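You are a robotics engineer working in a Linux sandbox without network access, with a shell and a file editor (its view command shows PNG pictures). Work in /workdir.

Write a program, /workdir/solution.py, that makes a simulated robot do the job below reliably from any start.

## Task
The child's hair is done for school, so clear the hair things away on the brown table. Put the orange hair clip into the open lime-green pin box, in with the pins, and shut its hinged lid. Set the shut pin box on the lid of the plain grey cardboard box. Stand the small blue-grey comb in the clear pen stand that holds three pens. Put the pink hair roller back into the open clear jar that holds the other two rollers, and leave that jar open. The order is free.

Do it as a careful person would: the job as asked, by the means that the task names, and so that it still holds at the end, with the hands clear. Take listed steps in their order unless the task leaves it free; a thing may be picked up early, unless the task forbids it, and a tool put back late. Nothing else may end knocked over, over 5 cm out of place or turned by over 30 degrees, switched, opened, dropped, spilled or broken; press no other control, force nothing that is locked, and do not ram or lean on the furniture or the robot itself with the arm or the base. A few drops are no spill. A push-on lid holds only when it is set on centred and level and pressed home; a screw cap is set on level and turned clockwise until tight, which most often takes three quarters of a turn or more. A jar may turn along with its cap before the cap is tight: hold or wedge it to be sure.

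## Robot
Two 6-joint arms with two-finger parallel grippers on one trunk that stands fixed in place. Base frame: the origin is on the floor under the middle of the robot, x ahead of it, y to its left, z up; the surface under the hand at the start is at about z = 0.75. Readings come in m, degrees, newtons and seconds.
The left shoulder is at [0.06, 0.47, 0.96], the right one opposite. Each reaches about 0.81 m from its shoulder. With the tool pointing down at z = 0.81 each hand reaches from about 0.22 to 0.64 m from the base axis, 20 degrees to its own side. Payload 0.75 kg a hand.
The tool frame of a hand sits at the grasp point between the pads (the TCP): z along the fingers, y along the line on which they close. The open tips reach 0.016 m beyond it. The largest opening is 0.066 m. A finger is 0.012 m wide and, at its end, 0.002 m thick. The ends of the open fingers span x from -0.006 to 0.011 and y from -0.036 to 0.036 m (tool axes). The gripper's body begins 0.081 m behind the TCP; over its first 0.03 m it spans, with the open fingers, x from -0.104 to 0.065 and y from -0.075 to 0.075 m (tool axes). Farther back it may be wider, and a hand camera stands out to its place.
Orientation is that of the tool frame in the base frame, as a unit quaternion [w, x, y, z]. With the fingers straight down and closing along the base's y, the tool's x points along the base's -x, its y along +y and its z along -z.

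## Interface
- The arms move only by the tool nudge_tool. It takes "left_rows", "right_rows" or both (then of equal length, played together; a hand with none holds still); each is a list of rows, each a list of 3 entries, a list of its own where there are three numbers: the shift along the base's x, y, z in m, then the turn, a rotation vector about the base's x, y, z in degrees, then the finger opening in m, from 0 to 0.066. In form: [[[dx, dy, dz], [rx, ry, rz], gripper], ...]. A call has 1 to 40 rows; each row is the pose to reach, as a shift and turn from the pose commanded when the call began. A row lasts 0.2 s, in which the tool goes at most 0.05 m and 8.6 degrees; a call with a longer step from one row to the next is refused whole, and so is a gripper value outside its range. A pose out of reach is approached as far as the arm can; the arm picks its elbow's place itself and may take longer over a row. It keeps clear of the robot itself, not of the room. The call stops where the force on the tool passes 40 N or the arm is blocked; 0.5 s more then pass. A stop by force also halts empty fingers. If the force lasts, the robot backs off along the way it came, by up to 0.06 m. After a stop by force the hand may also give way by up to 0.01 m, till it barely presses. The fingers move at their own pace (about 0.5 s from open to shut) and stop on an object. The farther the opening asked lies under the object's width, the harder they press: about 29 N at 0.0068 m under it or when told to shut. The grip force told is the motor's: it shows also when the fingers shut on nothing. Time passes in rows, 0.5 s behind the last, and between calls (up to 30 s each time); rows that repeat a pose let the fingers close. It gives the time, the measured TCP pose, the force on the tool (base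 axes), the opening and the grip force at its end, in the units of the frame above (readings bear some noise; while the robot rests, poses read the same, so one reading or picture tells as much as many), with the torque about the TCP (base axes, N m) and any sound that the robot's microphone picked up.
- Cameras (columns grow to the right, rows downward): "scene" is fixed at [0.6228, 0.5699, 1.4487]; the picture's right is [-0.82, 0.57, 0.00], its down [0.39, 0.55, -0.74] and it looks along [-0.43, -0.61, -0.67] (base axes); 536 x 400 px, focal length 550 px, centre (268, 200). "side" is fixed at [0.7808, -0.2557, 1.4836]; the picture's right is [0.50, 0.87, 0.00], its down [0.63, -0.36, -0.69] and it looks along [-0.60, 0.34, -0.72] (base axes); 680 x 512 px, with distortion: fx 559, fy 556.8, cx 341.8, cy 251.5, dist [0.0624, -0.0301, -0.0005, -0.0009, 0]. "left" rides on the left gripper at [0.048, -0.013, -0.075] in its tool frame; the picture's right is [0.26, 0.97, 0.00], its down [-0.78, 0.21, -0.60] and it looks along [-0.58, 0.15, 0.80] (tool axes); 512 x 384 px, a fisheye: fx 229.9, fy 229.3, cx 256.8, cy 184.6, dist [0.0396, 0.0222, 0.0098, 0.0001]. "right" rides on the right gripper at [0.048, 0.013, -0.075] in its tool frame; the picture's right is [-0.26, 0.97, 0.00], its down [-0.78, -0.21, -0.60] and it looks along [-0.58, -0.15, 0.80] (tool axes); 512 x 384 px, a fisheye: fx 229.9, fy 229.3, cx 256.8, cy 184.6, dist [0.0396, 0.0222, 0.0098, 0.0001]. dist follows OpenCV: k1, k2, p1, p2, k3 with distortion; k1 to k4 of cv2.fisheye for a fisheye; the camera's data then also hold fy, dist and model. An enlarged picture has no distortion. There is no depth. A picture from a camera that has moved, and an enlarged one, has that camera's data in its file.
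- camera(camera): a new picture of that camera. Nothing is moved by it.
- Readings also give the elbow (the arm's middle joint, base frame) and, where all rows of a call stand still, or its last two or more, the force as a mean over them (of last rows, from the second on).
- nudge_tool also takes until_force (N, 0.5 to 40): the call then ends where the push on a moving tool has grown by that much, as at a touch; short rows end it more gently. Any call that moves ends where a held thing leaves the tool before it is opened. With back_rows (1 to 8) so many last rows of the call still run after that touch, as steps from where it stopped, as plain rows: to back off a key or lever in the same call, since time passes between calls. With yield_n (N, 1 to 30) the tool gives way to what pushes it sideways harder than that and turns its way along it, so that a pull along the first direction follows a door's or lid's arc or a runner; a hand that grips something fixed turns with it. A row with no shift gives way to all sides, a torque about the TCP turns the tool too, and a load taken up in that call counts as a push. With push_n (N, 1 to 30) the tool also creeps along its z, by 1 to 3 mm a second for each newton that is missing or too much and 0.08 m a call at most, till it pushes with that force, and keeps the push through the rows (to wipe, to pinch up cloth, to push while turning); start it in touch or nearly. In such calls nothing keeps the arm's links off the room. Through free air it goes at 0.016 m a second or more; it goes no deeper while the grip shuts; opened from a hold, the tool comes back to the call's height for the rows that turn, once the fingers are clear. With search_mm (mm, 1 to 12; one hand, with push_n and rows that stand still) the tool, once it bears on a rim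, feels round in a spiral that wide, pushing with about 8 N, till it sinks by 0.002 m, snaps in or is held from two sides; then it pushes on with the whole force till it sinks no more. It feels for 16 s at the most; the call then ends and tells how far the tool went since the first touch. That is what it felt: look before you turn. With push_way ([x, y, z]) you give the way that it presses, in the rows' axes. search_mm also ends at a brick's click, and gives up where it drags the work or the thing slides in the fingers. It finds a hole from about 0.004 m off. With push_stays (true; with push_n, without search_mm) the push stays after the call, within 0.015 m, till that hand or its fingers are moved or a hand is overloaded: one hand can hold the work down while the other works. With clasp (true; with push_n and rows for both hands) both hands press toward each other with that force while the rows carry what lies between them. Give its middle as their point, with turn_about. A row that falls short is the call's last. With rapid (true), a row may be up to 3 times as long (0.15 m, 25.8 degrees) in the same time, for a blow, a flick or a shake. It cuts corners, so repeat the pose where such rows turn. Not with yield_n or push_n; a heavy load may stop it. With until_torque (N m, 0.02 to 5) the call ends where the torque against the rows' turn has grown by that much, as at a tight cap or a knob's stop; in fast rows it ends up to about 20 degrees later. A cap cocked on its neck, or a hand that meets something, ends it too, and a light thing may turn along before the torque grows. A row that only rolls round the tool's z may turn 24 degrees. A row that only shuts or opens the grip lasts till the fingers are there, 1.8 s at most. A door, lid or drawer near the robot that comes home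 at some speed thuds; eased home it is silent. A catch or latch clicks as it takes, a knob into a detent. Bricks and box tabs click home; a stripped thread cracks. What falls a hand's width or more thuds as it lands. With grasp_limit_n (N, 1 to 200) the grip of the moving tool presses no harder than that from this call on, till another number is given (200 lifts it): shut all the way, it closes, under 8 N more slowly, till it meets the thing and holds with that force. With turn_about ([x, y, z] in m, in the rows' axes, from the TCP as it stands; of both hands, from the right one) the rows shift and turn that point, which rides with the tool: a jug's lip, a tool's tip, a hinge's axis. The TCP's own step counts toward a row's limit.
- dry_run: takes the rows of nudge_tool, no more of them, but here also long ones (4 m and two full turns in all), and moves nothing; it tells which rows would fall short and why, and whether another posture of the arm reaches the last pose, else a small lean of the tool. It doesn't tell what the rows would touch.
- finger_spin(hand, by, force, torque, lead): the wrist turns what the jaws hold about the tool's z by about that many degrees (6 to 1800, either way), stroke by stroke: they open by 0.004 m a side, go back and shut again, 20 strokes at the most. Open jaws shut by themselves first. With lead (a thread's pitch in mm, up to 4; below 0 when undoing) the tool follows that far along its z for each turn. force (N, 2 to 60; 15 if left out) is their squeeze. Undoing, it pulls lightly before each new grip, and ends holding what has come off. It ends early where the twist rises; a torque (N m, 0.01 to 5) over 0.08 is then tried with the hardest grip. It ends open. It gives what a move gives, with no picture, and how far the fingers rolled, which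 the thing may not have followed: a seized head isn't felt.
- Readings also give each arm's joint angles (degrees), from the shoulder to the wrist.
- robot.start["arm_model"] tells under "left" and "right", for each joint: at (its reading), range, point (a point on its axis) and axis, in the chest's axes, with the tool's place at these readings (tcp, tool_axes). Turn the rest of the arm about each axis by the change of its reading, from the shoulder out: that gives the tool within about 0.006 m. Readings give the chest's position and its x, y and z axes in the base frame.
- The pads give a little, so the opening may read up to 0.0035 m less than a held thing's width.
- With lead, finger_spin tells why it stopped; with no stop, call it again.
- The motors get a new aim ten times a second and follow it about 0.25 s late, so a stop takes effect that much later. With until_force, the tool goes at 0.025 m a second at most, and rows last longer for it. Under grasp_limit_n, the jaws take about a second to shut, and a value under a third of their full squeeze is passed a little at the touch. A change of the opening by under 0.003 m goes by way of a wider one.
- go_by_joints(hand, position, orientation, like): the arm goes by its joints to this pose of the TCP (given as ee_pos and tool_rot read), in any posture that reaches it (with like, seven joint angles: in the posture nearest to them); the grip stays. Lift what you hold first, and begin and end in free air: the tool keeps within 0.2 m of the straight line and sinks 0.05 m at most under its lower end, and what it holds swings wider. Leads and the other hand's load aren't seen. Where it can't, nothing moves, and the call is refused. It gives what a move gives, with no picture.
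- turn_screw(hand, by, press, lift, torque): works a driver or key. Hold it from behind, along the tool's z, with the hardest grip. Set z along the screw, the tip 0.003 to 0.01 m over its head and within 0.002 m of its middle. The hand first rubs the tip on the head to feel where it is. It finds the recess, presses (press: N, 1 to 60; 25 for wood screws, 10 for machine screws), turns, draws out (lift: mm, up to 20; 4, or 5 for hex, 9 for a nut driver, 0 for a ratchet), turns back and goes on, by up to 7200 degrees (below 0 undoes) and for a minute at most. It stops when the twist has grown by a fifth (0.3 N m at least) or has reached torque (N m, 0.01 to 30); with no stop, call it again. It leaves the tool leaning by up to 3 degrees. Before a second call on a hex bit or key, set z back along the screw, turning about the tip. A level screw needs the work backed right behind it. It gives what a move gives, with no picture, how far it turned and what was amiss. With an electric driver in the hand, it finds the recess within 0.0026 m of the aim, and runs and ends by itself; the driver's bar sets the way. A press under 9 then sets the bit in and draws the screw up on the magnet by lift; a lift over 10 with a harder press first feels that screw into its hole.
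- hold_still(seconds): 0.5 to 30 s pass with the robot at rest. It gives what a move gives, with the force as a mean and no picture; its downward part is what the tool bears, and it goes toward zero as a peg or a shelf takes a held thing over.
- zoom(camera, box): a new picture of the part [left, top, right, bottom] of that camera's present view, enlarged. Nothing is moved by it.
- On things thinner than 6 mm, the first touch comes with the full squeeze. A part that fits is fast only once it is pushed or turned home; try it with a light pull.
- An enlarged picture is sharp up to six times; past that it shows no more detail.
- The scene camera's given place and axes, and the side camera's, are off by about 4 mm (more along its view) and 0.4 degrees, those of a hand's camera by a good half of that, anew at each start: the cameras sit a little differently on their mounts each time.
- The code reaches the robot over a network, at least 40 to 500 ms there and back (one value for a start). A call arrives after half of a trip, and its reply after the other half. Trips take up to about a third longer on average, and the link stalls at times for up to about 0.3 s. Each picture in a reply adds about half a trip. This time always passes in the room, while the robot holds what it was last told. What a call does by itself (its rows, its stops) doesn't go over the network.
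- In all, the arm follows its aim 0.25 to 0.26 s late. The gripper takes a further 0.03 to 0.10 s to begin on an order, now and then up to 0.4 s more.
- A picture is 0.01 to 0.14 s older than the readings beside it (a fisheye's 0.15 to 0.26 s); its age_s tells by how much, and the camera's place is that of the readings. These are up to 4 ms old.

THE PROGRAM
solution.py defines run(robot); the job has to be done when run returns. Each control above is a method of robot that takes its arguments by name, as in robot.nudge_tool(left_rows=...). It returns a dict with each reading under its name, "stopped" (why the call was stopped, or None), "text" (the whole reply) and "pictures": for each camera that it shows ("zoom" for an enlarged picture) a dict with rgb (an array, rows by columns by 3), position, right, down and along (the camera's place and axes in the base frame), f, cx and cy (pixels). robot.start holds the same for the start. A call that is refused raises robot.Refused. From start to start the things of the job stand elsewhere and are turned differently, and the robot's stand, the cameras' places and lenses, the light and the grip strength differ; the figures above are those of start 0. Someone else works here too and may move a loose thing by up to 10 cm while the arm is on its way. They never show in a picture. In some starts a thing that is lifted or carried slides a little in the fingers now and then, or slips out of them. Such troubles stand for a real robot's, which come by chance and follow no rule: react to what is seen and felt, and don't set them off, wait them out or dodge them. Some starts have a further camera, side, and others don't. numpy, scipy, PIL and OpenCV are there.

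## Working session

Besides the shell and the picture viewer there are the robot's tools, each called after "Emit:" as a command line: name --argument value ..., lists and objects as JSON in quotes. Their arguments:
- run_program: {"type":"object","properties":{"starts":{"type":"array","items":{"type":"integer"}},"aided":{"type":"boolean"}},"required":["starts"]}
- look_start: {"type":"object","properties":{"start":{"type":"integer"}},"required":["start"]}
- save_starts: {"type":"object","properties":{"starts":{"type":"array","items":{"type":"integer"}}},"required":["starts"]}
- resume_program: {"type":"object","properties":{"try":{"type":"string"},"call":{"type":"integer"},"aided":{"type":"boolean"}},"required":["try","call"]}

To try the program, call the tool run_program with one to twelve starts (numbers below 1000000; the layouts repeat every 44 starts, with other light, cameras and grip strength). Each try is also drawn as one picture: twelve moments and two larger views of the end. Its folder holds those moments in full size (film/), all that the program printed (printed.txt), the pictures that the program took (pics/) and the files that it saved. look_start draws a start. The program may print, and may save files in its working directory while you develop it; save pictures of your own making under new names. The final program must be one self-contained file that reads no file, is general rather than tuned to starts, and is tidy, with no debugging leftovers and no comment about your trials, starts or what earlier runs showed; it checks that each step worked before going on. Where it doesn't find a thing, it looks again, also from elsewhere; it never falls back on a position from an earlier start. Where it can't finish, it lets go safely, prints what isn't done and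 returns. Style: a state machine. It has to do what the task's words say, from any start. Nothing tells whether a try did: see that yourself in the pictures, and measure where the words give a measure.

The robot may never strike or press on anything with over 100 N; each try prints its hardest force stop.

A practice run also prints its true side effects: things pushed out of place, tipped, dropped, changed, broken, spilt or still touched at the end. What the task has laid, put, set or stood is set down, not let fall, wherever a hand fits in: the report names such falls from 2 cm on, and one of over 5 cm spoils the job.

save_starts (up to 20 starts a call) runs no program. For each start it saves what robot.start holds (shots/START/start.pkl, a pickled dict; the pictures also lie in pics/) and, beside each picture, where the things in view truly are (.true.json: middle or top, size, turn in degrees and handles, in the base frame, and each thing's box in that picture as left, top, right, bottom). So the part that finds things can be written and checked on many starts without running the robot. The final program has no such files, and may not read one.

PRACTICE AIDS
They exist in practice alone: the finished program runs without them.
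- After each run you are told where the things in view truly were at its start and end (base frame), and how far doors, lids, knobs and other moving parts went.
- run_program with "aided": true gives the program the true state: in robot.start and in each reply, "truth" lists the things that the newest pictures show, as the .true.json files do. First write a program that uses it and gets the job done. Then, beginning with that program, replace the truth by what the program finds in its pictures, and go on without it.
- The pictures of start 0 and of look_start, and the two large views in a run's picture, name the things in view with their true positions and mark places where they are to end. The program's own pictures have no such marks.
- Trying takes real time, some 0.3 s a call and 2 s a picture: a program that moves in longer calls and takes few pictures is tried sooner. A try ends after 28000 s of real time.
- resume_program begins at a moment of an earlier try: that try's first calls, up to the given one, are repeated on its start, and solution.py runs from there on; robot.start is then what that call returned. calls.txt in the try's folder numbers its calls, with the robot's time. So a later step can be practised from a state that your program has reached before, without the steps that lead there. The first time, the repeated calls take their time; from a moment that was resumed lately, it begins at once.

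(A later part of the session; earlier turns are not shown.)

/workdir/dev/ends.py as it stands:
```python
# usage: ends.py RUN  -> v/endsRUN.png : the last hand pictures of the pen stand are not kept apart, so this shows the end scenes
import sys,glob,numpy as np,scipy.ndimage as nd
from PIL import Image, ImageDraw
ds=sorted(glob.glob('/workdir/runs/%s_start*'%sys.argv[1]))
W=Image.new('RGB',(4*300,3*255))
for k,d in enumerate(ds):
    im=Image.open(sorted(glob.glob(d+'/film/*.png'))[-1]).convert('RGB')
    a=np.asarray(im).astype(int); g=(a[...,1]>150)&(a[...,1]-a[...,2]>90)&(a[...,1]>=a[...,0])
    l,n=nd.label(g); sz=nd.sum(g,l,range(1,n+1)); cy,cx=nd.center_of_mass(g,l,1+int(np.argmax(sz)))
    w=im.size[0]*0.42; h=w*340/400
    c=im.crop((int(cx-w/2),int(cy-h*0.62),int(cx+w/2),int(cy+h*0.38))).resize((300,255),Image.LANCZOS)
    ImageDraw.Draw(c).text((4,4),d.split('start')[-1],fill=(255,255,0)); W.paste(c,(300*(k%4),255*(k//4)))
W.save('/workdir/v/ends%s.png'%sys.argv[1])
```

View /workdir/v/ends079.png

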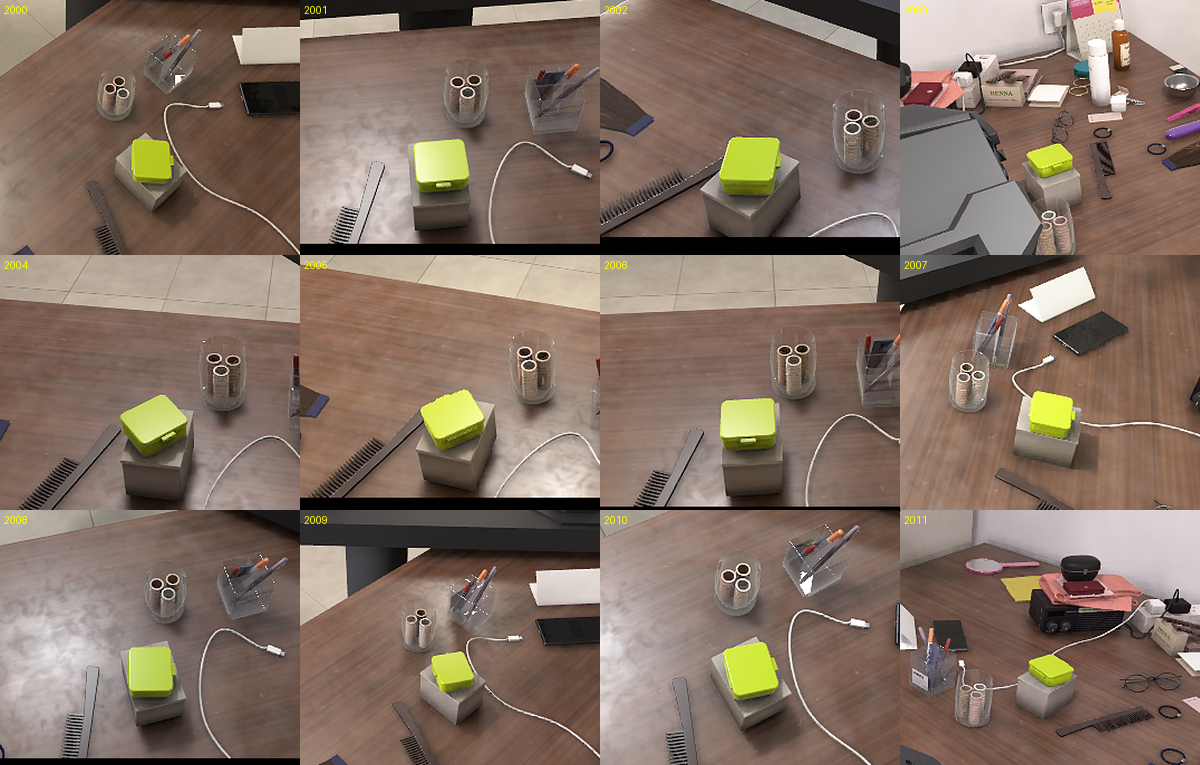

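View /workdir/runs/079_start2007/film.png

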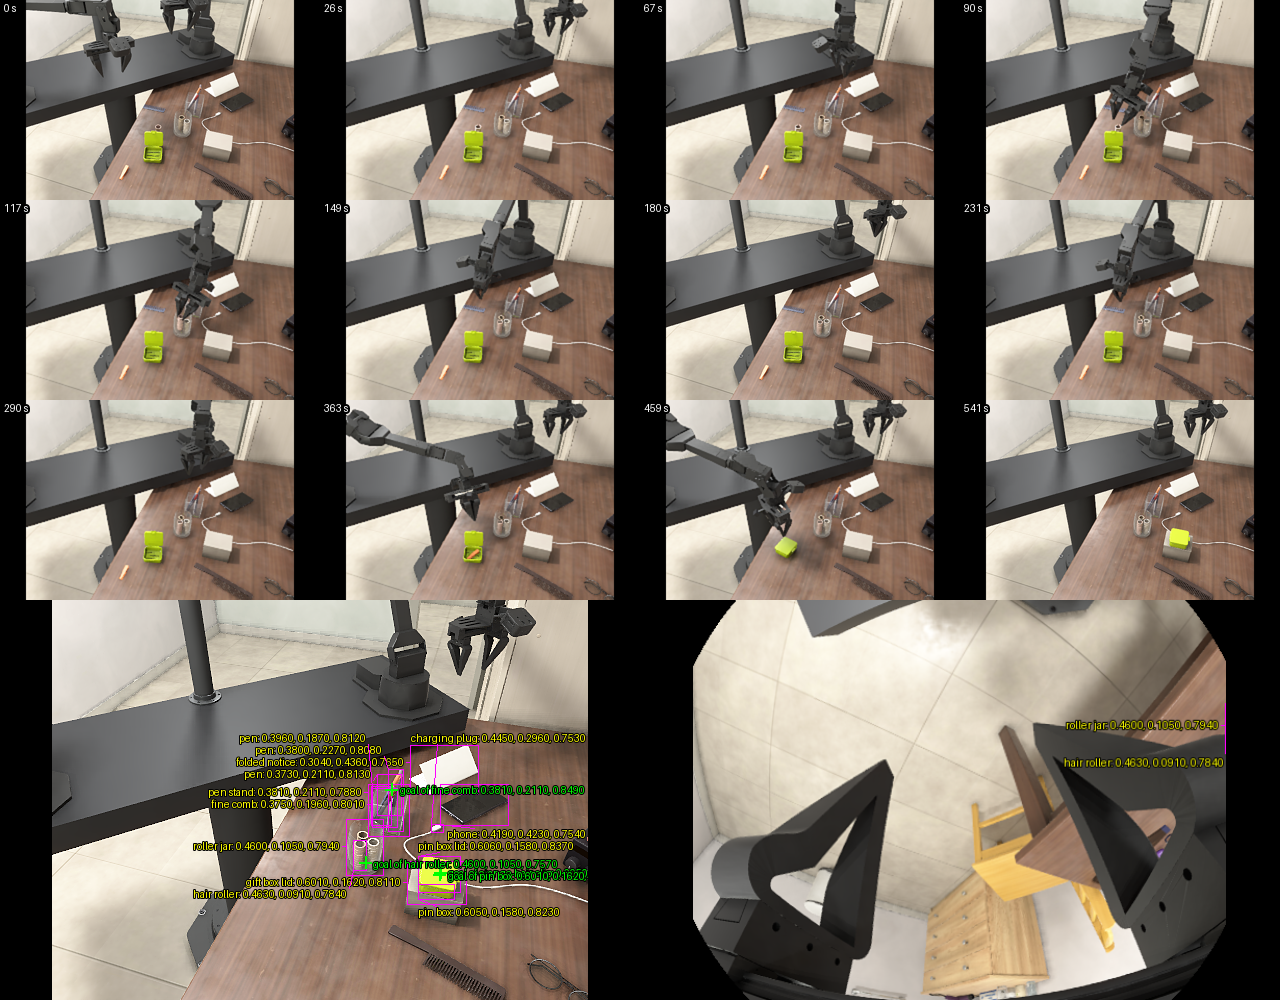

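Emit:
run_program --starts '[2012,2013,2014,2015,2016,2017,2018,2019,2020,2021,2022,2023]'

```text
start 2012: the program ran to its end; ended at 471 s after 230 calls; force stops 0; side effects: none; picture: runs/080_start2012/film.png
truly, at the start (base frame, m): orange hair clip middle [0.555, -0.24, 0.751], turned -153.0 degrees; pin box middle [0.592, -0.169, 0.76], turned -42.0 degrees; pin box lid middle [0.618, -0.14, 0.799], turned to 101.1 degrees (shut 0.0, open 115.0); gift box lid middle [0.636, 0.127, 0.811], turned -45.0 degrees; fine comb middle [0.319, 0.036, 0.751], turned -45.0 degrees; pen stand middle [0.417, 0.177, 0.788], turned -45.0 degrees; hair roller middle [0.511, -0.027, 0.78], turned 112.0 degrees; roller jar middle [0.495, 0.071, 0.794], turned -45.0 degrees; pen middle [0.408, 0.176, 0.812], turned -42.0 degrees; pen middle [0.431, 0.153, 0.811], turned -46.0 degrees; pen middle [0.416, 0.192, 0.808], turned -44.0 degrees; hair roller middle [0.48, 0.075, 0.784], turned -100.0 degrees; hair roller middle [0.506, 0.081, 0.784], turned -100.0 degrees; charging plug middle [0.48, 0.261, 0.753], turned -174.0 degrees; gift box middle [0.636, 0.127, 0.779], turned -45.0 degrees; folded notice middle [0.339, 0.401, 0.765], its own corners [[0.305, 0.317, 0.75], [0.331, 0.32, 0.807], [0.314, 0.479, 0.807], [0.288, 0.476, 0.75]], 53% lying open
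truly, at the end (base frame, m): orange hair clip middle [0.64, 0.125, 0.82], turned -61.0 degrees; pin box middle [0.638, 0.126, 0.823], turned -15.0 degrees; pin box lid middle [0.638, 0.125, 0.837], turned to -0.0 degrees (shut 0.0, open 115.0); gift box lid middle [0.637, 0.127, 0.811], turned -45.0 degrees; fine comb middle [0.41, 0.162, 0.801], turned -44.0 degrees; pen stand middle [0.417, 0.177, 0.788], turned -45.0 degrees; hair roller middle [0.498, 0.058, 0.784], turned 97.0 degrees; roller jar middle [0.495, 0.07, 0.794], turned -45.0 degrees; folded notice middle [0.339, 0.401, 0.765], its own corners [[0.305, 0.317, 0.75], [0.331, 0.32, 0.807], [0.314, 0.479, 0.807], [0.288, 0.476, 0.75]], 53% lying open; phone middle [0.455, 0.388, 0.754], turned -174.0 degrees; pen middle [0.416, 0.192, 0.808], turned -44.0 degrees; pen middle [0.409, 0.177, 0.813], turned -41.0 degrees; charging plug middle [0.48, 0.261, 0.753], turned -174.0 degrees; pen middle [0.431, 0.153, 0.811], turned -46.0 degrees
truly, parts that move: pin box lid turns from 0 (shut) to 115 (open) degrees: 101.1 at the start, 0 to 101.4 on the way, -0 at the end; orange hair clip jaw turns from 0 (shut) to 26 (open) degrees: -0 at the start, -0 to -0 on the way, -0 at the end; right wardrobe door turns from 0 (shut) to 88 (open) degrees: 0 at the start, 0 to 0 on the way, 0 at the end

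start 2013: the program ran to its end; ended at 495 s after 230 calls; force stops 1, the hardest at 40 N; side effects: none; picture: runs/080_start2013/film.png
truly, at the start (base frame, m): orange hair clip middle [0.532, -0.16, 0.751], turned -175.0 degrees; pin box middle [0.568, -0.073, 0.76], turned 149.0 degrees; pin box lid middle [0.548, -0.107, 0.799], turned to 101.1 degrees (shut 0.0, open 115.0); gift box lid middle [0.566, 0.127, 0.811], turned -45.0 degrees; fine comb middle [0.248, 0.036, 0.751], turned -45.0 degrees; pen stand middle [0.346, 0.177, 0.788], turned -45.0 degrees; hair roller middle [0.457, -0.124, 0.78], turned -41.0 degrees; roller jar middle [0.424, 0.071, 0.794], turned -45.0 degrees; pen middle [0.337, 0.176, 0.812], turned -42.0 degrees; pen middle [0.36, 0.153, 0.811], turned -46.0 degrees; pen middle [0.345, 0.192, 0.808], turned -44.0 degrees; hair roller middle [0.409, 0.075, 0.784], turned -100.0 degrees; hair roller middle [0.435, 0.081, 0.784], turned -100.0 degrees; charging plug middle [0.409, 0.261, 0.753], turned -174.0 degrees; orange hair clip jaw middle [0.529, -0.16, 0.758], turned to -0.0 degrees (shut 0.0, open 26.0); gift box middle [0.566, 0.127, 0.779], turned -45.0 degrees
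truly, at the end (base frame, m): orange hair clip middle [0.565, 0.127, 0.82], turned -153.0 degrees; pin box middle [0.565, 0.126, 0.823], turned 165.0 degrees; pin box lid middle [0.565, 0.127, 0.837], turned to -0.0 degrees (shut 0.0, open 115.0); gift box lid middle [0.566, 0.127, 0.811], turned -45.0 degrees; fine comb middle [0.339, 0.162, 0.801], turned -44.0 degrees; pen stand middle [0.346, 0.176, 0.788], turned -45.0 degrees; hair roller middle [0.43, 0.06, 0.784], turned -41.0 degrees; roller jar middle [0.424, 0.071, 0.794], turned -45.0 degrees; folded notice middle [0.269, 0.401, 0.765], its own corners [[0.234, 0.317, 0.75], [0.26, 0.32, 0.807], [0.244, 0.479, 0.807], [0.218, 0.476, 0.75]], 53% lying open; phone middle [0.384, 0.388, 0.754], turned -174.0 degrees; pen middle [0.345, 0.192, 0.808], turned -45.0 degrees; charging plug middle [0.409, 0.261, 0.753], turned -174.0 degrees; pen middle [0.338, 0.176, 0.813], turned -42.0 degrees; pen middle [0.36, 0.152, 0.811], turned -46.0 degrees; radio tuning knob middle [0.627, 0.407, 0.777], turned to 0.0 degrees (shut 0.0, open 270.0); trinket box lid middle [0.692, 0.5, 0.904], turned to -0.0 degrees (shut 0.0, open 105.0)
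truly, parts that move: pin box lid turns from 0 (shut) to 115 (open) degrees: 101.1 at the start, -0 to 110.6 on the way, -0 at the end; orange hair clip jaw turns from 0 (shut) to 26 (open) degrees: -0 at the start, -0 to 0.2 on the way, -0 at the end; radio tuning knob turns from 0 (shut) to 270 (open) degrees: 0 at the start, 0 to 0 on the way, 0 at the end; trinket box lid turns from 0 (shut) to 105 (open) degrees: -0 at the start, -0 to -0 on the way, -0 at the end; card wallet flap turns from 0 (shut) to 170 (open) degrees: -0 at the start, -0 to -0 on the way, -0 at the end

start 2014: the program ran to its end; ended at 864 s after 372 calls; force stops 0; side effects: none; picture: runs/080_start2014/film.png
truly, at the start (base frame, m): orange hair clip middle [0.592, -0.275, 0.751], turned 160.0 degrees; pin box middle [0.487, -0.017, 0.76], turned 152.0 degrees; pin box lid middle [0.468, -0.051, 0.799], turned to 101.1 degrees (shut 0.0, open 115.0); gift box lid middle [0.566, 0.128, 0.811], turned -45.0 degrees; fine comb middle [0.248, 0.036, 0.751], turned -45.0 degrees; pen stand middle [0.346, 0.177, 0.788], turned -45.0 degrees; hair roller middle [0.434, -0.088, 0.78], turned 100.0 degrees; roller jar middle [0.424, 0.071, 0.794], turned -45.0 degrees; pen middle [0.337, 0.176, 0.812], turned -42.0 degrees; pen middle [0.36, 0.153, 0.811], turned -46.0 degrees; pen middle [0.345, 0.193, 0.808], turned -44.0 degrees; hair pin middle [0.481, -0.028, 0.755], turned 157.0 degrees; hair roller middle [0.409, 0.075, 0.784], turned -99.0 degrees; hair pin middle [0.487, -0.016, 0.755], turned 152.0 degrees; hair pin middle [0.494, -0.004, 0.755], turned 147.0 degrees; hair roller middle [0.435, 0.082, 0.784], turned -99.0 degrees
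truly, at the end (base frame, m): orange hair clip middle [0.569, 0.128, 0.82], turned -173.0 degrees; pin box middle [0.568, 0.125, 0.823], turned 165.0 degrees; pin box lid middle [0.568, 0.125, 0.837], turned to -0.0 degrees (shut 0.0, open 115.0); gift box lid middle [0.566, 0.127, 0.811], turned -45.0 degrees; fine comb middle [0.339, 0.163, 0.801], turned -44.0 degrees; pen stand middle [0.346, 0.177, 0.788], turned -45.0 degrees; hair roller middle [0.428, 0.058, 0.784], turned 127.0 degrees; roller jar middle [0.424, 0.071, 0.794], turned -44.0 degrees; folded notice middle [0.269, 0.401, 0.765], its own corners [[0.234, 0.317, 0.75], [0.26, 0.32, 0.807], [0.243, 0.479, 0.807], [0.218, 0.476, 0.75]], 53% lying open; phone middle [0.384, 0.388, 0.754], turned -174.0 degrees; pen middle [0.345, 0.193, 0.808], turned -44.0 degrees; charging plug middle [0.409, 0.261, 0.753], turned -174.0 degrees; pen middle [0.338, 0.177, 0.813], turned -41.0 degrees; pen middle [0.361, 0.153, 0.812], turned -46.0 degrees; trinket box lid middle [0.692, 0.5, 0.904], turned to -0.0 degrees (shut 0.0, open 105.0); radio tuning knob middle [0.627, 0.407, 0.777], turned to 0.0 degrees (shut 0.0, open 270.0)
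truly, parts that move: pin box lid turns from 0 (shut) to 115 (open) degrees: 101.1 at the start, 0 to 101.1 on the way, -0 at the end; orange hair clip jaw turns from 0 (shut) to 26 (open) degrees: -0 at the start, -0 to 7.3 on the way, -0 at the end; radio tuning knob turns from 0 (shut) to 270 (open) degrees: 0 at the start, 0 to 0 on the way, 0 at the end; card wallet flap turns from 0 (shut) to 170 (open) degrees: -0 at the start, -0 to -0 on the way, -0 at the end; trinket box lid turns from 0 (shut) to 105 (open) degrees: -0 at the start, -0 to -0 on the way, -0 at the end
Trouble: no way is seen to put the clip into the pin box
Trouble: there is no place to set the clip down
Trouble: there is no place to set the clip down
Trouble: there is no place to set the clip down
Trouble: there is no place to set the clip down

start 2015: the program ran to its end; ended at 481 s after 203 calls; force stops 0; side effects: none; picture: runs/080_start2015/film.png
truly, at the start (base frame, m): orange hair clip middle [0.665, -0.156, 0.751], turned 157.0 degrees; pin box middle [0.495, -0.003, 0.76], turned -75.0 degrees; pin box lid middle [0.533, 0.008, 0.799], turned to 101.1 degrees (shut 0.0, open 115.0); gift box lid middle [0.566, 0.198, 0.811], turned -45.0 degrees; fine comb middle [0.248, 0.107, 0.751], turned -45.0 degrees; pen stand middle [0.346, 0.247, 0.788], turned -45.0 degrees; hair roller middle [0.358, -0.006, 0.78], turned -61.0 degrees; roller jar middle [0.424, 0.141, 0.794], turned -45.0 degrees; pen middle [0.36, 0.224, 0.811], turned -46.0 degrees; pen middle [0.337, 0.247, 0.812], turned -42.0 degrees; pen middle [0.345, 0.263, 0.808], turned -44.0 degrees; hair roller middle [0.409, 0.146, 0.784], turned -100.0 degrees; hair roller middle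 [0.435, 0.152, 0.784], turned -100.0 degrees; charging plug middle [0.409, 0.331, 0.753], turned -174.0 degrees; gift box middle [0.566, 0.198, 0.779], turned -45.0 degrees; hair pin middle [0.48, -0.007, 0.755], turned -80.0 degrees
truly, at the end (base frame, m): orange hair clip middle [0.567, 0.2, 0.82], turned -94.0 degrees; pin box middle [0.567, 0.199, 0.823], turned -45.0 degrees; pin box lid middle [0.567, 0.198, 0.837], turned to -0.0 degrees (shut 0.0, open 115.0); gift box lid middle [0.566, 0.198, 0.811], turned -45.0 degrees; fine comb middle [0.339, 0.231, 0.801], turned -43.0 degrees; pen stand middle [0.345, 0.246, 0.788], turned -44.0 degrees; hair roller middle [0.432, 0.128, 0.784], turned -61.0 degrees; roller jar middle [0.427, 0.139, 0.794], turned -45.0 degrees; folded notice middle [0.269, 0.472, 0.765], its own corners [[0.234, 0.388, 0.75], [0.26, 0.39, 0.807], [0.244, 0.549, 0.807], [0.218, 0.547, 0.75]], 53% lying open; phone middle [0.384, 0.458, 0.754], turned -174.0 degrees; pen middle [0.344, 0.262, 0.808], turned -44.0 degrees; pen middle [0.337, 0.246, 0.813], turned -40.0 degrees; charging plug middle [0.409, 0.331, 0.753], turned -174.0 degrees; pen middle [0.359, 0.222, 0.811], turned -45.0 degrees; hair roller middle [0.411, 0.144, 0.784], turned -98.0 degrees; hair roller middle [0.437, 0.151, 0.784], turned -99.0 degrees
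truly, parts that move: pin box lid turns from 0 (shut) to 115 (open) degrees: 101.1 at the start, -0 to 101.1 on the way, -0 at the end; orange hair clip jaw turns from 0 (shut) to 26 (open) degrees: -0 at the start, -0 to -0 on the way, -0 at the end; radio tuning knob turns from 0 (shut) to 270 (open) degrees: 0 at the start, 0 to 0 on the way, 0 at the end

start 2016: the program ran to its end; ended at 543 s after 275 calls; force stops 0; side effects: none; picture: runs/080_start2016/film.png
truly, at the start (base frame, m): orange hair clip middle [0.599, -0.199, 0.751], turned -159.0 degrees; pin box middle [0.522, -0.093, 0.76], turned 47.0 degrees; pin box lid middle [0.493, -0.066, 0.799], turned to 101.1 degrees (shut 0.0, open 115.0); gift box lid middle [0.566, 0.127, 0.811], turned -45.0 degrees; fine comb middle [0.248, 0.036, 0.751], turned -45.0 degrees; pen stand middle [0.346, 0.177, 0.788], turned -45.0 degrees; hair roller middle [0.46, -0.158, 0.78], turned -20.0 degrees; roller jar middle [0.424, 0.071, 0.794], turned -45.0 degrees; pen middle [0.337, 0.176, 0.812], turned -42.0 degrees; pen middle [0.36, 0.153, 0.811], turned -46.0 degrees; pen middle [0.345, 0.192, 0.808], turned -44.0 degrees; hair roller middle [0.409, 0.075, 0.784], turned -100.0 degrees; hair roller middle [0.435, 0.081, 0.784], turned -100.0 degrees; charging plug middle [0.409, 0.261, 0.753], turned -174.0 degrees; hair pin middle [0.512, -0.084, 0.755], turned 52.0 degrees; gift box middle [0.566, 0.127, 0.779], turned -45.0 degrees
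truly, at the end (base frame, m): orange hair clip middle [0.568, 0.127, 0.82], turned -134.0 degrees; pin box middle [0.567, 0.127, 0.823], turned 16.0 degrees; pin box lid middle [0.567, 0.127, 0.837], turned to -0.0 degrees (shut 0.0, open 115.0); gift box lid middle [0.566, 0.127, 0.811], turned -45.0 degrees; fine comb middle [0.343, 0.16, 0.808], turned -44.0 degrees; pen stand middle [0.346, 0.177, 0.788], turned -45.0 degrees; hair roller middle [0.426, 0.062, 0.784], turned -21.0 degrees; roller jar middle [0.424, 0.072, 0.794], turned -44.0 degrees; folded notice middle [0.269, 0.401, 0.765], its own corners [[0.234, 0.317, 0.75], [0.26, 0.32, 0.807], [0.244, 0.479, 0.807], [0.218, 0.476, 0.75]], 53% lying open; phone middle [0.384, 0.388, 0.754], turned -174.0 degrees; pen middle [0.345, 0.192, 0.808], turned -44.0 degrees; charging plug middle [0.409, 0.261, 0.753], turned -174.0 degrees; pen middle [0.337, 0.176, 0.813], turned -41.0 degrees; pen middle [0.361, 0.153, 0.812], turned -46.0 degrees; trinket box lid middle [0.692, 0.5, 0.904], turned to -0.0 degrees (shut 0.0, open 105.0); radio tuning knob middle [0.627, 0.407, 0.777], turned to 0.0 degrees (shut 0.0, open 270.0)
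truly, parts that move: pin box lid turns from 0 (shut) to 115 (open) degrees: 101.1 at the start, -0 to 101.1 on the way, -0 at the end; radio tuning knob turns from 0 (shut) to 270 (open) degrees: 0 at the start, 0 to 0 on the way, 0 at the end; trinket box lid turns from 0 (shut) to 105 (open) degrees: -0 at the start, -0 to -0 on the way, -0 at the end; orange hair clip jaw turns from 0 (shut) to 26 (open) degrees: -0 at the start, -0 to -0 on the way, -0 at the end; card wallet flap turns from 0 (shut) to 170 (open) degrees: -0 at the start, -0 to -0 on the way, -0 at the end

start 2017: the program ran to its end; ended at 467 s after 234 calls; force stops 0; side effects: none; picture: runs/080_start2017/film.png
truly, at the start (base frame, m): orange hair clip middle [0.595, -0.244, 0.751], turned 124.0 degrees; pin box middle [0.536, -0.12, 0.76], turned -153.0 degrees; pin box lid middle [0.553, -0.155, 0.799], turned to 101.1 degrees (shut 0.0, open 115.0); gift box lid middle [0.601, 0.163, 0.811], turned -45.0 degrees; fine comb middle [0.284, 0.071, 0.751], turned -45.0 degrees; pen stand middle [0.382, 0.212, 0.788], turned -45.0 degrees; hair roller middle [0.378, -0.073, 0.78], turned 20.0 degrees; roller jar middle [0.46, 0.106, 0.794], turned -45.0 degrees; pen middle [0.373, 0.211, 0.812], turned -42.0 degrees; pen middle [0.396, 0.188, 0.811], turned -46.0 degrees; pen middle [0.381, 0.228, 0.808], turned -44.0 degrees; hair roller middle [0.445, 0.11, 0.784], turned -100.0 degrees; hair pin middle [0.529, -0.107, 0.755], turned -158.0 degrees; hair roller middle [0.471, 0.117, 0.784], turned -100.0 degrees; orange hair clip jaw middle [0.593, -0.242, 0.758], turned to -0.0 degrees (shut 0.0, open 26.0); charging plug middle [0.445, 0.296, 0.753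], turned -174.0 degrees
truly, at the end (base frame, m): orange hair clip middle [0.605, 0.161, 0.82], turned 153.0 degrees; pin box middle [0.605, 0.161, 0.823], turned -165.0 degrees; pin box lid middle [0.604, 0.161, 0.837], turned to -0.0 degrees (shut 0.0, open 115.0); gift box lid middle [0.601, 0.163, 0.811], turned -45.0 degrees; fine comb middle [0.375, 0.198, 0.801], turned -43.0 degrees; pen stand middle [0.382, 0.212, 0.788], turned -45.0 degrees; hair roller middle [0.465, 0.092, 0.784], turned 34.0 degrees; roller jar middle [0.461, 0.103, 0.794], turned -43.0 degrees; folded notice middle [0.304, 0.436, 0.765], its own corners [[0.27, 0.352, 0.75], [0.295, 0.355, 0.807], [0.279, 0.514, 0.807], [0.253, 0.511, 0.75]], 53% lying open; phone middle [0.419, 0.423, 0.754], turned -174.0 degrees; pen middle [0.381, 0.228, 0.808], turned -44.0 degrees; pen middle [0.373, 0.212, 0.813], turned -40.0 degrees; charging plug middle [0.445, 0.296, 0.753], turned -174.0 degrees; pen middle [0.396, 0.188, 0.812], turned -46.0 degrees
truly, parts that move: pin box lid turns from 0 (shut) to 115 (open) degrees: 101.1 at the start, 0 to 101.1 on the way, -0 at the end; orange hair clip jaw turns from 0 (shut) to 26 (open) degrees: -0 at the start, -0 to -0 on the way, -0 at the end; radio tuning knob turns from 0 (shut) to 270 (open) degrees: 0 at the start, 0 to 0 on the way, 0 at the end; right arm of the glasses turns from 0 (shut) to 78 (open) degrees: -0 at the start, -0 to -0 on the way, -0 at the end; left arm of the glasses turns from 0 (shut) to 78 (open) degrees: -0 at the start, -0 to -0 on the way, -0 at the end

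start 2018: the program ran to its end; ended at 502 s after 275 calls; force stops 0; side effects: none; picture: runs/080_start2018/film.png
truly, at the start (base frame, m): orange hair clip middle [0.521, -0.022, 0.751], turned 138.0 degrees; pin box middle [0.515, -0.131, 0.76], turned 111.0 degrees; pin box lid middle [0.478, -0.145, 0.799], turned to 101.1 degrees (shut 0.0, open 115.0); gift box lid middle [0.601, 0.163, 0.811], turned -45.0 degrees; fine comb middle [0.284, 0.071, 0.751], turned -45.0 degrees; pen stand middle [0.382, 0.212, 0.788], turned -45.0 degrees; hair roller middle [0.375, 0.0, 0.78], turned 121.0 degrees; roller jar middle [0.46, 0.106, 0.794], turned -45.0 degrees; pen middle [0.396, 0.188, 0.811], turned -46.0 degrees; pen middle [0.373, 0.211, 0.812], turned -42.0 degrees; pen middle [0.381, 0.228, 0.808], turned -44.0 degrees; hair roller middle [0.445, 0.11, 0.784], turned -100.0 degrees; hair roller middle [0.471, 0.117, 0.784], turned -100.0 degrees; orange hair clip jaw middle [0.519, -0.02, 0.758], turned to -0.0 degrees (shut 0.0, open 26.0); charging plug middle [0.445, 0.296, 0.753], turned -174.0 degrees; hair pin middle [0.503, -0.136, 0.755], turned 116.0 degrees
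truly, at the end (base frame, m): orange hair clip middle [0.604, 0.158, 0.82], turned 92.0 degrees; pin box middle [0.605, 0.162, 0.823], turned 137.0 degrees; pin box lid middle [0.605, 0.162, 0.837], turned to -0.0 degrees (shut 0.0, open 115.0); gift box lid middle [0.601, 0.163, 0.811], turned -45.0 degrees; fine comb middle [0.376, 0.196, 0.804], turned -45.0 degrees; pen stand middle [0.382, 0.212, 0.788], turned -45.0 degrees; hair roller middle [0.466, 0.094, 0.784], turned 137.0 degrees; roller jar middle [0.46, 0.105, 0.794], turned -42.0 degrees; folded notice middle [0.304, 0.436, 0.765], its own corners [[0.27, 0.352, 0.75], [0.295, 0.355, 0.807], [0.279, 0.514, 0.807], [0.253, 0.511, 0.75]], 53% lying open; phone middle [0.419, 0.423, 0.754], turned -174.0 degrees; pen middle [0.381, 0.228, 0.808], turned -44.0 degrees; pen middle [0.373, 0.212, 0.813], turned -41.0 degrees; charging plug middle [0.445, 0.296, 0.753], turned -174.0 degrees; pen middle [0.396, 0.189, 0.812], turned -46.0 degrees; radio tuning knob middle [0.662, 0.443, 0.777], turned to 0.0 degrees (shut 0.0, open 270.0)
truly, parts that move: pin box lid turns from 0 (shut) to 115 (open) degrees: 101.1 at the start, -0 to 106.9 on the way, -0 at the end; orange hair clip jaw turns from 0 (shut) to 26 (open) degrees: -0 at the start, -0 to -0 on the way, -0 at the end; radio tuning knob turns from 0 (shut) to 270 (open) degrees: 0 at the start, 0 to 0 on the way, 0 at the end

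start 2019: the program ran to its end; ended at 601 s after 289 calls; force stops 0; side effects: none; picture: runs/080_start2019/film.png
truly, at the start (base frame, m): orange hair clip middle [0.485, -0.165, 0.751], turned -173.0 degrees; pin box middle [0.549, -0.066, 0.76], turned 28.0 degrees; pin box lid middle [0.53, -0.031, 0.799], turned to 101.1 degrees (shut 0.0, open 115.0); gift box lid middle [0.601, 0.092, 0.811], turned -45.0 degrees; fine comb middle [0.284, 0.001, 0.751], turned -45.0 degrees; pen stand middle [0.382, 0.141, 0.788], turned -45.0 degrees; hair roller middle [0.517, -0.144, 0.78], turned 124.0 degrees; roller jar middle [0.46, 0.035, 0.794], turned -45.0 degrees; pen middle [0.373, 0.141, 0.812], turned -42.0 degrees; pen middle [0.396, 0.118, 0.811], turned -46.0 degrees; pen middle [0.381, 0.157, 0.808], turned -44.0 degrees; hair roller middle [0.445, 0.04, 0.784], turned -100.0 degrees; hair roller middle [0.471, 0.046, 0.784], turned -100.0 degrees; charging plug middle [0.445, 0.225, 0.753], turned -174.0 degrees; folded notice middle [0.304, 0.366, 0.765], its own corners [[0.27, 0.282, 0.75], [0.295, 0.284, 0.807], [0.279, 0.443, 0.807], [0.253, 0.441, 0.75]], 53% lying open; phone middle [0.419, 0.352, 0.754], turned -174.0 degrees
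truly, at the end (base frame, m): orange hair clip middle [0.601, 0.09, 0.82], turned 180.0 degrees; pin box middle [0.603, 0.091, 0.823], turned 14.0 degrees; pin box lid middle [0.603, 0.09, 0.837], turned to -0.0 degrees (shut 0.0, open 115.0); gift box lid middle [0.601, 0.092, 0.811], turned -45.0 degrees; fine comb middle [0.377, 0.124, 0.802], turned 134.0 degrees; pen stand middle [0.382, 0.141, 0.788], turned -45.0 degrees; hair roller middle [0.466, 0.022, 0.784], turned 155.0 degrees; roller jar middle [0.46, 0.035, 0.794], turned -45.0 degrees; folded notice middle [0.304, 0.366, 0.765], its own corners [[0.27, 0.282, 0.75], [0.295, 0.284, 0.807], [0.279, 0.443, 0.807], [0.253, 0.441, 0.75]], 53% lying open; phone middle [0.419, 0.352, 0.754], turned -174.0 degrees; pen middle [0.381, 0.157, 0.808], turned -44.0 degrees; charging plug middle [0.445, 0.225, 0.753], turned -174.0 degrees; pen middle [0.373, 0.141, 0.813], turned -41.0 degrees; pen middle [0.396, 0.118, 0.812], turned -46.0 degrees; right wardrobe door middle [-0.001, 0.811, 1.019], turned to 0.0 degrees (shut 0.0, open 88.0)
truly, parts that move: pin box lid turns from 0 (shut) to 115 (open) degrees: 101.1 at the start, 0 to 101.1 on the way, -0 at the end; orange hair clip jaw turns from 0 (shut) to 26 (open) degrees: -0 at the start, -0 to -0 on the way, -0 at the end; right wardrobe door turns from 0 (shut) to 88 (open) degrees: 0 at the start, 0 to 0 on the way, 0 at the end; radio tuning knob turns from 0 (shut) to 270 (open) degrees: 0 at the start, 0 to 0 on the way, 0 at the end; trinket box lid turns from 0 (shut) to 105 (open) degrees: -0 at the start, -0 to -0 on the way, -0 at the end; card wallet flap turns from 0 (shut) to 170 (open) degrees: -0 at the start, -0 to -0 on the way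, -0 at the end; radio volume knob turns from 0 (shut) to 270 (open) degrees: 0 at the start, 0 to 0 on the way, 0 at the end

start 2020: the program ran to its end; ended at 436 s after 199 calls; force stops 0; side effects: none; picture: runs/080_start2020/film.png
truly, at the start (base frame, m): orange hair clip middle [0.233, -0.163, 0.751], turned 56.0 degrees; pin box middle [0.409, -0.003, 0.76], turned -138.0 degrees; pin box lid middle [0.436, -0.033, 0.799], turned to 101.1 degrees (shut 0.0, open 115.0); gift box lid middle [0.54, 0.04, 0.811], turned -90.0 degrees; fine comb middle [0.251, 0.2, 0.751], turned -90.0 degrees; pen stand middle [0.42, 0.23, 0.788], turned -90.0 degrees; hair roller middle [0.211, -0.023, 0.78], turned -59.0 degrees; roller jar middle [0.4, 0.1, 0.794], turned -90.0 degrees; pen middle [0.413, 0.203, 0.811], turned -91.0 degrees; pen middle [0.413, 0.236, 0.812], turned -87.0 degrees; pen middle [0.43, 0.242, 0.808], turned -89.0 degrees; hair roller middle [0.392, 0.114, 0.784], turned -145.0 degrees; orange hair clip jaw middle [0.234, -0.161, 0.758], turned to -0.0 degrees (shut 0.0, open 26.0); hair roller middle [0.415, 0.1, 0.784], turned -145.0 degrees; hair pin middle [0.4, 0.008, 0.755], turned -143.0 degrees; hair pin middle [0.409, -0.003, 0.755], turned -138.0 degrees
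truly, at the end (base frame, m): orange hair clip middle [0.545, 0.047, 0.82], turned 177.0 degrees; pin box middle [0.545, 0.042, 0.823], turned -150.0 degrees; pin box lid middle [0.545, 0.042, 0.837], turned to -0.0 degrees (shut 0.0, open 115.0); gift box lid middle [0.54, 0.04, 0.811], turned -90.0 degrees; fine comb middle [0.404, 0.225, 0.801], turned -89.0 degrees; pen stand middle [0.42, 0.23, 0.788], turned -90.0 degrees; hair roller middle [0.393, 0.089, 0.784], turned -14.0 degrees; roller jar middle [0.4, 0.1, 0.794], turned -90.0 degrees; pen middle [0.413, 0.236, 0.813], turned -86.0 degrees; pen middle [0.43, 0.242, 0.808], turned -90.0 degrees; folded notice middle [0.523, 0.444, 0.765], its own corners [[0.44, 0.408, 0.75], [0.46, 0.392, 0.807], [0.561, 0.516, 0.807], [0.541, 0.533, 0.75]], 53% lying open; pen middle [0.412, 0.203, 0.812], turned -91.0 degrees; hair piece middle [0.51, -0.325, 0.753], its own corners [[0.491, -0.185, 0.753], [0.471, -0.425, 0.753], [0.543, -0.465, 0.753], [0.529, -0.185, 0.753]], 100% lying open; hairbrush middle [0.598, -0.358, 0.77], turned -90.0 degrees; charging plug middle [0.524, 0.245, 0.753], turned 141.0 degrees; phone middle [0.596, 0.353, 0.754], turned 141.0 degrees
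truly, parts that move: pin box lid turns from 0 (shut) to 115 (open) degrees: 101.1 at the start, 0 to 101.1 on the way, -0 at the end; orange hair clip jaw turns from 0 (shut) to 26 (open) degrees: -0 at the start, -0 to -0 on the way, -0 at the end; section clip jaw turns from 0 (shut) to 26 (open) degrees: -0 at the start, -0 to -0 on the way, -0 at the end

start 2021: the program ran to its end; ended at 522 s after 236 calls; force stops 0; side effects: none; picture: runs/080_start2021/film.png
truly, at the start (base frame, m): orange hair clip middle [0.556, -0.218, 0.751], turned -1.0 degrees; pin box middle [0.453, -0.087, 0.76], turned -116.0 degrees; pin box lid middle [0.489, -0.104, 0.799], turned to 101.1 degrees (shut 0.0, open 115.0); gift box lid middle [0.566, 0.127, 0.811], turned -45.0 degrees; fine comb middle [0.248, 0.036, 0.751], turned -45.0 degrees; pen stand middle [0.346, 0.177, 0.788], turned -45.0 degrees; hair roller middle [0.354, -0.048, 0.78], turned -49.0 degrees; roller jar middle [0.424, 0.071, 0.794], turned -45.0 degrees; pen middle [0.36, 0.153, 0.811], turned -46.0 degrees; pen middle [0.337, 0.176, 0.812], turned -42.0 degrees; pen middle [0.345, 0.192, 0.808], turned -44.0 degrees; hair roller middle [0.409, 0.075, 0.784], turned -100.0 degrees; hair roller middle [0.435, 0.081, 0.784], turned -100.0 degrees; charging plug middle [0.409, 0.261, 0.753], turned -174.0 degrees; hair pin middle [0.44, -0.08, 0.755], turned -121.0 degrees; gift box middle [0.566, 0.127, 0.779], turned -45.0 degrees
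truly, at the end (base frame, m): orange hair clip middle [0.568, 0.127, 0.82], turned 148.0 degrees; pin box middle [0.569, 0.126, 0.823], turned 15.0 degrees; pin box lid middle [0.569, 0.126, 0.837], turned to -0.0 degrees (shut 0.0, open 115.0); gift box lid middle [0.566, 0.127, 0.811], turned -45.0 degrees; fine comb middle [0.339, 0.162, 0.801], turned -44.0 degrees; pen stand middle [0.346, 0.177, 0.788], turned -45.0 degrees; hair roller middle [0.427, 0.059, 0.784], turned -30.0 degrees; roller jar middle [0.424, 0.071, 0.794], turned -44.0 degrees; folded notice middle [0.269, 0.401, 0.765], its own corners [[0.234, 0.317, 0.75], [0.26, 0.32, 0.807], [0.244, 0.479, 0.807], [0.218, 0.476, 0.75]], 53% lying open; phone middle [0.384, 0.388, 0.754], turned -174.0 degrees; pen middle [0.345, 0.192, 0.808], turned -44.0 degrees; charging plug middle [0.409, 0.261, 0.753], turned -174.0 degrees; pen middle [0.338, 0.177, 0.813], turned -41.0 degrees; pen middle [0.361, 0.153, 0.812], turned -46.0 degrees; radio tuning knob middle [0.627, 0.407, 0.777], turned to 0.0 degrees (shut 0.0, open 270.0); trinket box lid middle [0.692, 0.5, 0.904], turned to -0.0 degrees (shut 0.0, open 105.0)
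truly, parts that move: pin box lid turns from 0 (shut) to 115 (open) degrees: 101.1 at the start, 0 to 101.1 on the way, -0 at the end; radio tuning knob turns from 0 (shut) to 270 (open) degrees: 0 at the start, 0 to 0 on the way, 0 at the end; trinket box lid turns from 0 (shut) to 105 (open) degrees: -0 at the start, -0 to -0 on the way, -0 at the end; orange hair clip jaw turns from 0 (shut) to 26 (open) degrees: -0 at the start, -0 to -0 on the way, -0 at the end; card wallet flap turns from 0 (shut) to 170 (open) degrees: -0 at the start, -0 to -0 on the way, -0 at the end; right arm of the glasses turns from 0 (shut) to 78 (open) degrees: -0 at the start, -0 to -0 on the way, -0 at the end

start 2022: the program ran to its end; ended at 394 s after 189 calls; force stops 0; side effects: none; picture: runs/080_start2022/film.png
truly, at the start (base frame, m): orange hair clip middle [0.258, -0.165, 0.751], turned 51.0 degrees; pin box middle [0.425, -0.041, 0.76], turned 172.0 degrees; pin box lid middle [0.42, -0.081, 0.799], turned to 101.1 degrees (shut 0.0, open 115.0); gift box lid middle [0.54, 0.04, 0.811], turned -90.0 degrees; fine comb middle [0.251, 0.2, 0.751], turned -90.0 degrees; pen stand middle [0.42, 0.23, 0.788], turned -90.0 degrees; hair roller middle [0.227, -0.06, 0.78], turned -101.0 degrees; roller jar middle [0.4, 0.1, 0.794], turned -90.0 degrees; pen middle [0.413, 0.203, 0.811], turned -91.0 degrees; pen middle [0.413, 0.236, 0.812], turned -87.0 degrees; pen middle [0.43, 0.242, 0.808], turned -89.0 degrees; hair roller middle [0.392, 0.114, 0.784], turned -145.0 degrees; hair roller middle [0.415, 0.1, 0.784], turned -145.0 degrees; orange hair clip jaw middle [0.26, -0.163, 0.758], turned to -0.0 degrees (shut 0.0, open 26.0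); hair pin middle [0.423, -0.055, 0.755], turned 177.0 degrees; hair pin middle [0.425, -0.041, 0.755], turned 172.0 degrees
truly, at the end (base frame, m): orange hair clip middle [0.547, 0.045, 0.82], turned 146.0 degrees; pin box middle [0.545, 0.039, 0.823], turned -179.0 degrees; pin box lid middle [0.545, 0.04, 0.837], turned to -0.0 degrees (shut 0.0, open 115.0); gift box lid middle [0.54, 0.04, 0.811], turned -90.0 degrees; fine comb middle [0.405, 0.223, 0.801], turned -89.0 degrees; pen stand middle [0.42, 0.23, 0.788], turned -90.0 degrees; hair roller middle [0.393, 0.087, 0.784], turned -55.0 degrees; roller jar middle [0.4, 0.101, 0.794], turned -89.0 degrees; pen middle [0.414, 0.236, 0.813], turned -86.0 degrees; pen middle [0.43, 0.242, 0.808], turned -89.0 degrees; folded notice middle [0.523, 0.444, 0.765], its own corners [[0.44, 0.408, 0.75], [0.46, 0.392, 0.807], [0.561, 0.516, 0.807], [0.541, 0.533, 0.75]], 53% lying open; pen middle [0.414, 0.203, 0.812], turned -90.0 degrees; hair piece middle [0.51, -0.325, 0.753], its own corners [[0.491, -0.185, 0.753], [0.471, -0.425, 0.753], [0.543, -0.465, 0.753], [0.529, -0.185, 0.753]], 100% lying open; hairbrush middle [0.598, -0.358, 0.77], turned -90.0 degrees; charging plug middle [0.524, 0.245, 0.753], turned 141.0 degrees; phone middle [0.596, 0.353, 0.754], turned 141.0 degrees
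truly, parts that move: pin box lid turns from 0 (shut) to 115 (open) degrees: 101.1 at the start, 0 to 101.1 on the way, -0 at the end; orange hair clip jaw turns from 0 (shut) to 26 (open) degrees: -0 at the start, -0 to -0 on the way, -0 at the end; section clip jaw turns from 0 (shut) to 26 (open) degrees: -0 at the start, -0 to -0 on the way, -0 at the end

start 2023: the program ran to its end; ended at 574 s after 239 calls; force stops 0; side effects: none; picture: runs/080_start2023/film.png
truly, at the start (base frame, m): orange hair clip middle [0.539, -0.093, 0.751], turned -124.0 degrees; pin box middle [0.652, -0.12, 0.76], turned 33.0 degrees; pin box lid middle [0.63, -0.087, 0.799], turned to 101.1 degrees (shut 0.0, open 115.0); gift box lid middle [0.601, 0.092, 0.811], turned -45.0 degrees; fine comb middle [0.284, 0.001, 0.751], turned -45.0 degrees; pen stand middle [0.382, 0.141, 0.788], turned -45.0 degrees; hair roller middle [0.481, -0.064, 0.78], turned -140.0 degrees; roller jar middle [0.46, 0.035, 0.794], turned -45.0 degrees; pen middle [0.373, 0.141, 0.812], turned -42.0 degrees; pen middle [0.396, 0.118, 0.811], turned -46.0 degrees; pen middle [0.381, 0.157, 0.808], turned -44.0 degrees; hair roller middle [0.445, 0.04, 0.784], turned -100.0 degrees; orange hair clip jaw middle [0.537, -0.096, 0.758], turned to -0.0 degrees (shut 0.0, open 26.0); hair roller middle [0.471, 0.046, 0.784], turned -100.0 degrees; charging plug middle [0.445, 0.225, 0.753], turned -174.0 degrees; hair pin middle [0.645, -0.108, 0.755], turned 38.0 degrees
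truly, at the end (base frame, m): orange hair clip middle [0.609, 0.094, 0.821], turned 171.0 degrees; pin box middle [0.602, 0.095, 0.823], turned -45.0 degrees; pin box lid middle [0.602, 0.094, 0.837], turned to -0.0 degrees (shut 0.0, open 115.0); gift box lid middle [0.601, 0.092, 0.811], turned -45.0 degrees; fine comb middle [0.374, 0.127, 0.801], turned -44.0 degrees; pen stand middle [0.382, 0.141, 0.788], turned -45.0 degrees; hair roller middle [0.463, 0.02, 0.784], turned -159.0 degrees; roller jar middle [0.46, 0.035, 0.794], turned -46.0 degrees; folded notice middle [0.304, 0.366, 0.765], its own corners [[0.27, 0.282, 0.75], [0.295, 0.284, 0.807], [0.279, 0.443, 0.807], [0.253, 0.441, 0.75]], 53% lying open; phone middle [0.419, 0.352, 0.754], turned -174.0 degrees; pen middle [0.381, 0.157, 0.808], turned -44.0 degrees; charging plug middle [0.445, 0.225, 0.753], turned -174.0 degrees; pen middle [0.373, 0.141, 0.813], turned -41.0 degrees; pen middle [0.396, 0.117, 0.811], turned -45.0 degrees; right wardrobe door middle [-0.001, 0.811, 1.019], turned to 0.0 degrees (shut 0.0, open 88.0)
truly, parts that move: pin box lid turns from 0 (shut) to 115 (open) degrees: 101.1 at the start, 0 to 101.1 on the way, -0 at the end; orange hair clip jaw turns from 0 (shut) to 26 (open) degrees: -0 at the start, -0 to -0 on the way, -0 at the end; right wardrobe door turns from 0 (shut) to 88 (open) degrees: 0 at the start, 0 to 0 on the way, 0 at the end; card wallet flap turns from 0 (shut) to 170 (open) degrees: -0 at the start, -0 to -0 on the way, -0 at the end
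```

```bash
cd /workdir/runs; grep -n -i -E "stop" 080_start2013/calls.txt | cut -c1-300 | head; echo; head -c 1500 080_start2013/calls.txt; echo; ls 080_start2014 080_start2014/pics | head -30; cd ../dev; python3 ends.py 080
```

```text
1 3.7 s nudge_tool
2 7.3 s nudge_tool
3 7.6 s camera
4 11.9 s nudge_tool
5 12.2 s camera
6 17.3 s nudge_tool
7 17.6 s camera
8 21.1 s nudge_tool
9 21.3 s camera
10 26.9 s nudge_tool
11 27.2 s camera
12 31.6 s nudge_tool
13 31.9 s camera
14 37.0 s nudge_tool
15 37.3 s camera
16 40.6 s nudge_tool
17 40.8 s camera
18 46.3 s nudge_tool
19 46.6 s camera
20 70.8 s nudge_tool
21 71.0 s camera
22 77.7 s nudge_tool
23 79.3 s nudge_tool
24 79.6 s camera
25 89.8 s nudge_tool
26 91.1 s nudge_tool
27 95.5 s nudge_tool
28 95.7 s camera
29 98.1 s nudge_tool
30 99.5 s nudge_tool
31 101.1 s nudge_tool
32 101.3 s camera
33 103.0 s nudge_tool
34 104.2 s nudge_tool
35 105.2 s nudge_tool
36 108.1 s nudge_tool
37 109.5 s nudge_tool
38 109.8 s camera
39 112.0 s nudge_tool
40 112.3 s camera
41 117.4 s nudge_tool
42 118.9 s nudge_tool
43 119.2 s camera
44 121.6 s nudge_tool
45 122.7 s nudge_tool
46 123.7 s nudge_tool
47 124.7 s nudge_tool
48 125.6 s nudge_tool
49 126.6 s nudge_tool
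50 127.5 s nudge_tool
51 129.5 s nudge_tool
52 131.1 s nudge_tool
53 132.3 s nudge_tool
54 134.9 s nudge_tool
55 136.4 s nudge_tool
56 136.7 s camera
57 143.6 s nudge_tool
58 145.1 s nudge_tool
59 145.4 s camera
60 153.8 s nudge_tool
61 155.2 s nudge_tool
62 160.2 s nudge_tool
63 160.4 s camera
64 162.6 s nudge_tool
65 164.2 s nudge_tool
66 165.5 s nudge_tool
67 165.8 s camera
68 167.6 s nudge_tool
69 168.5 s nudge_tool
70 169.5 s nudge_tool
71 172.4 s nudge_tool
72 173.8 s nudge_tool
73 174.1 s camera
74 176.3 s nudge_too
080_start2014:
calls.txt
film
film.png
pics
printed.txt
solution.py

080_start2014/pics:
000_left.json
000_left.png
000_right.json
000_right.png
000_scene.json
000_scene.png
000_side.json
000_side.png
004_scene.json
004_scene.png
006_right.json
006_right.png
009_right.json
009_right.png
011_right.json
011_right.png
014_right.json
014_right.png
018_left.json
018_left.png
021_left.json
```

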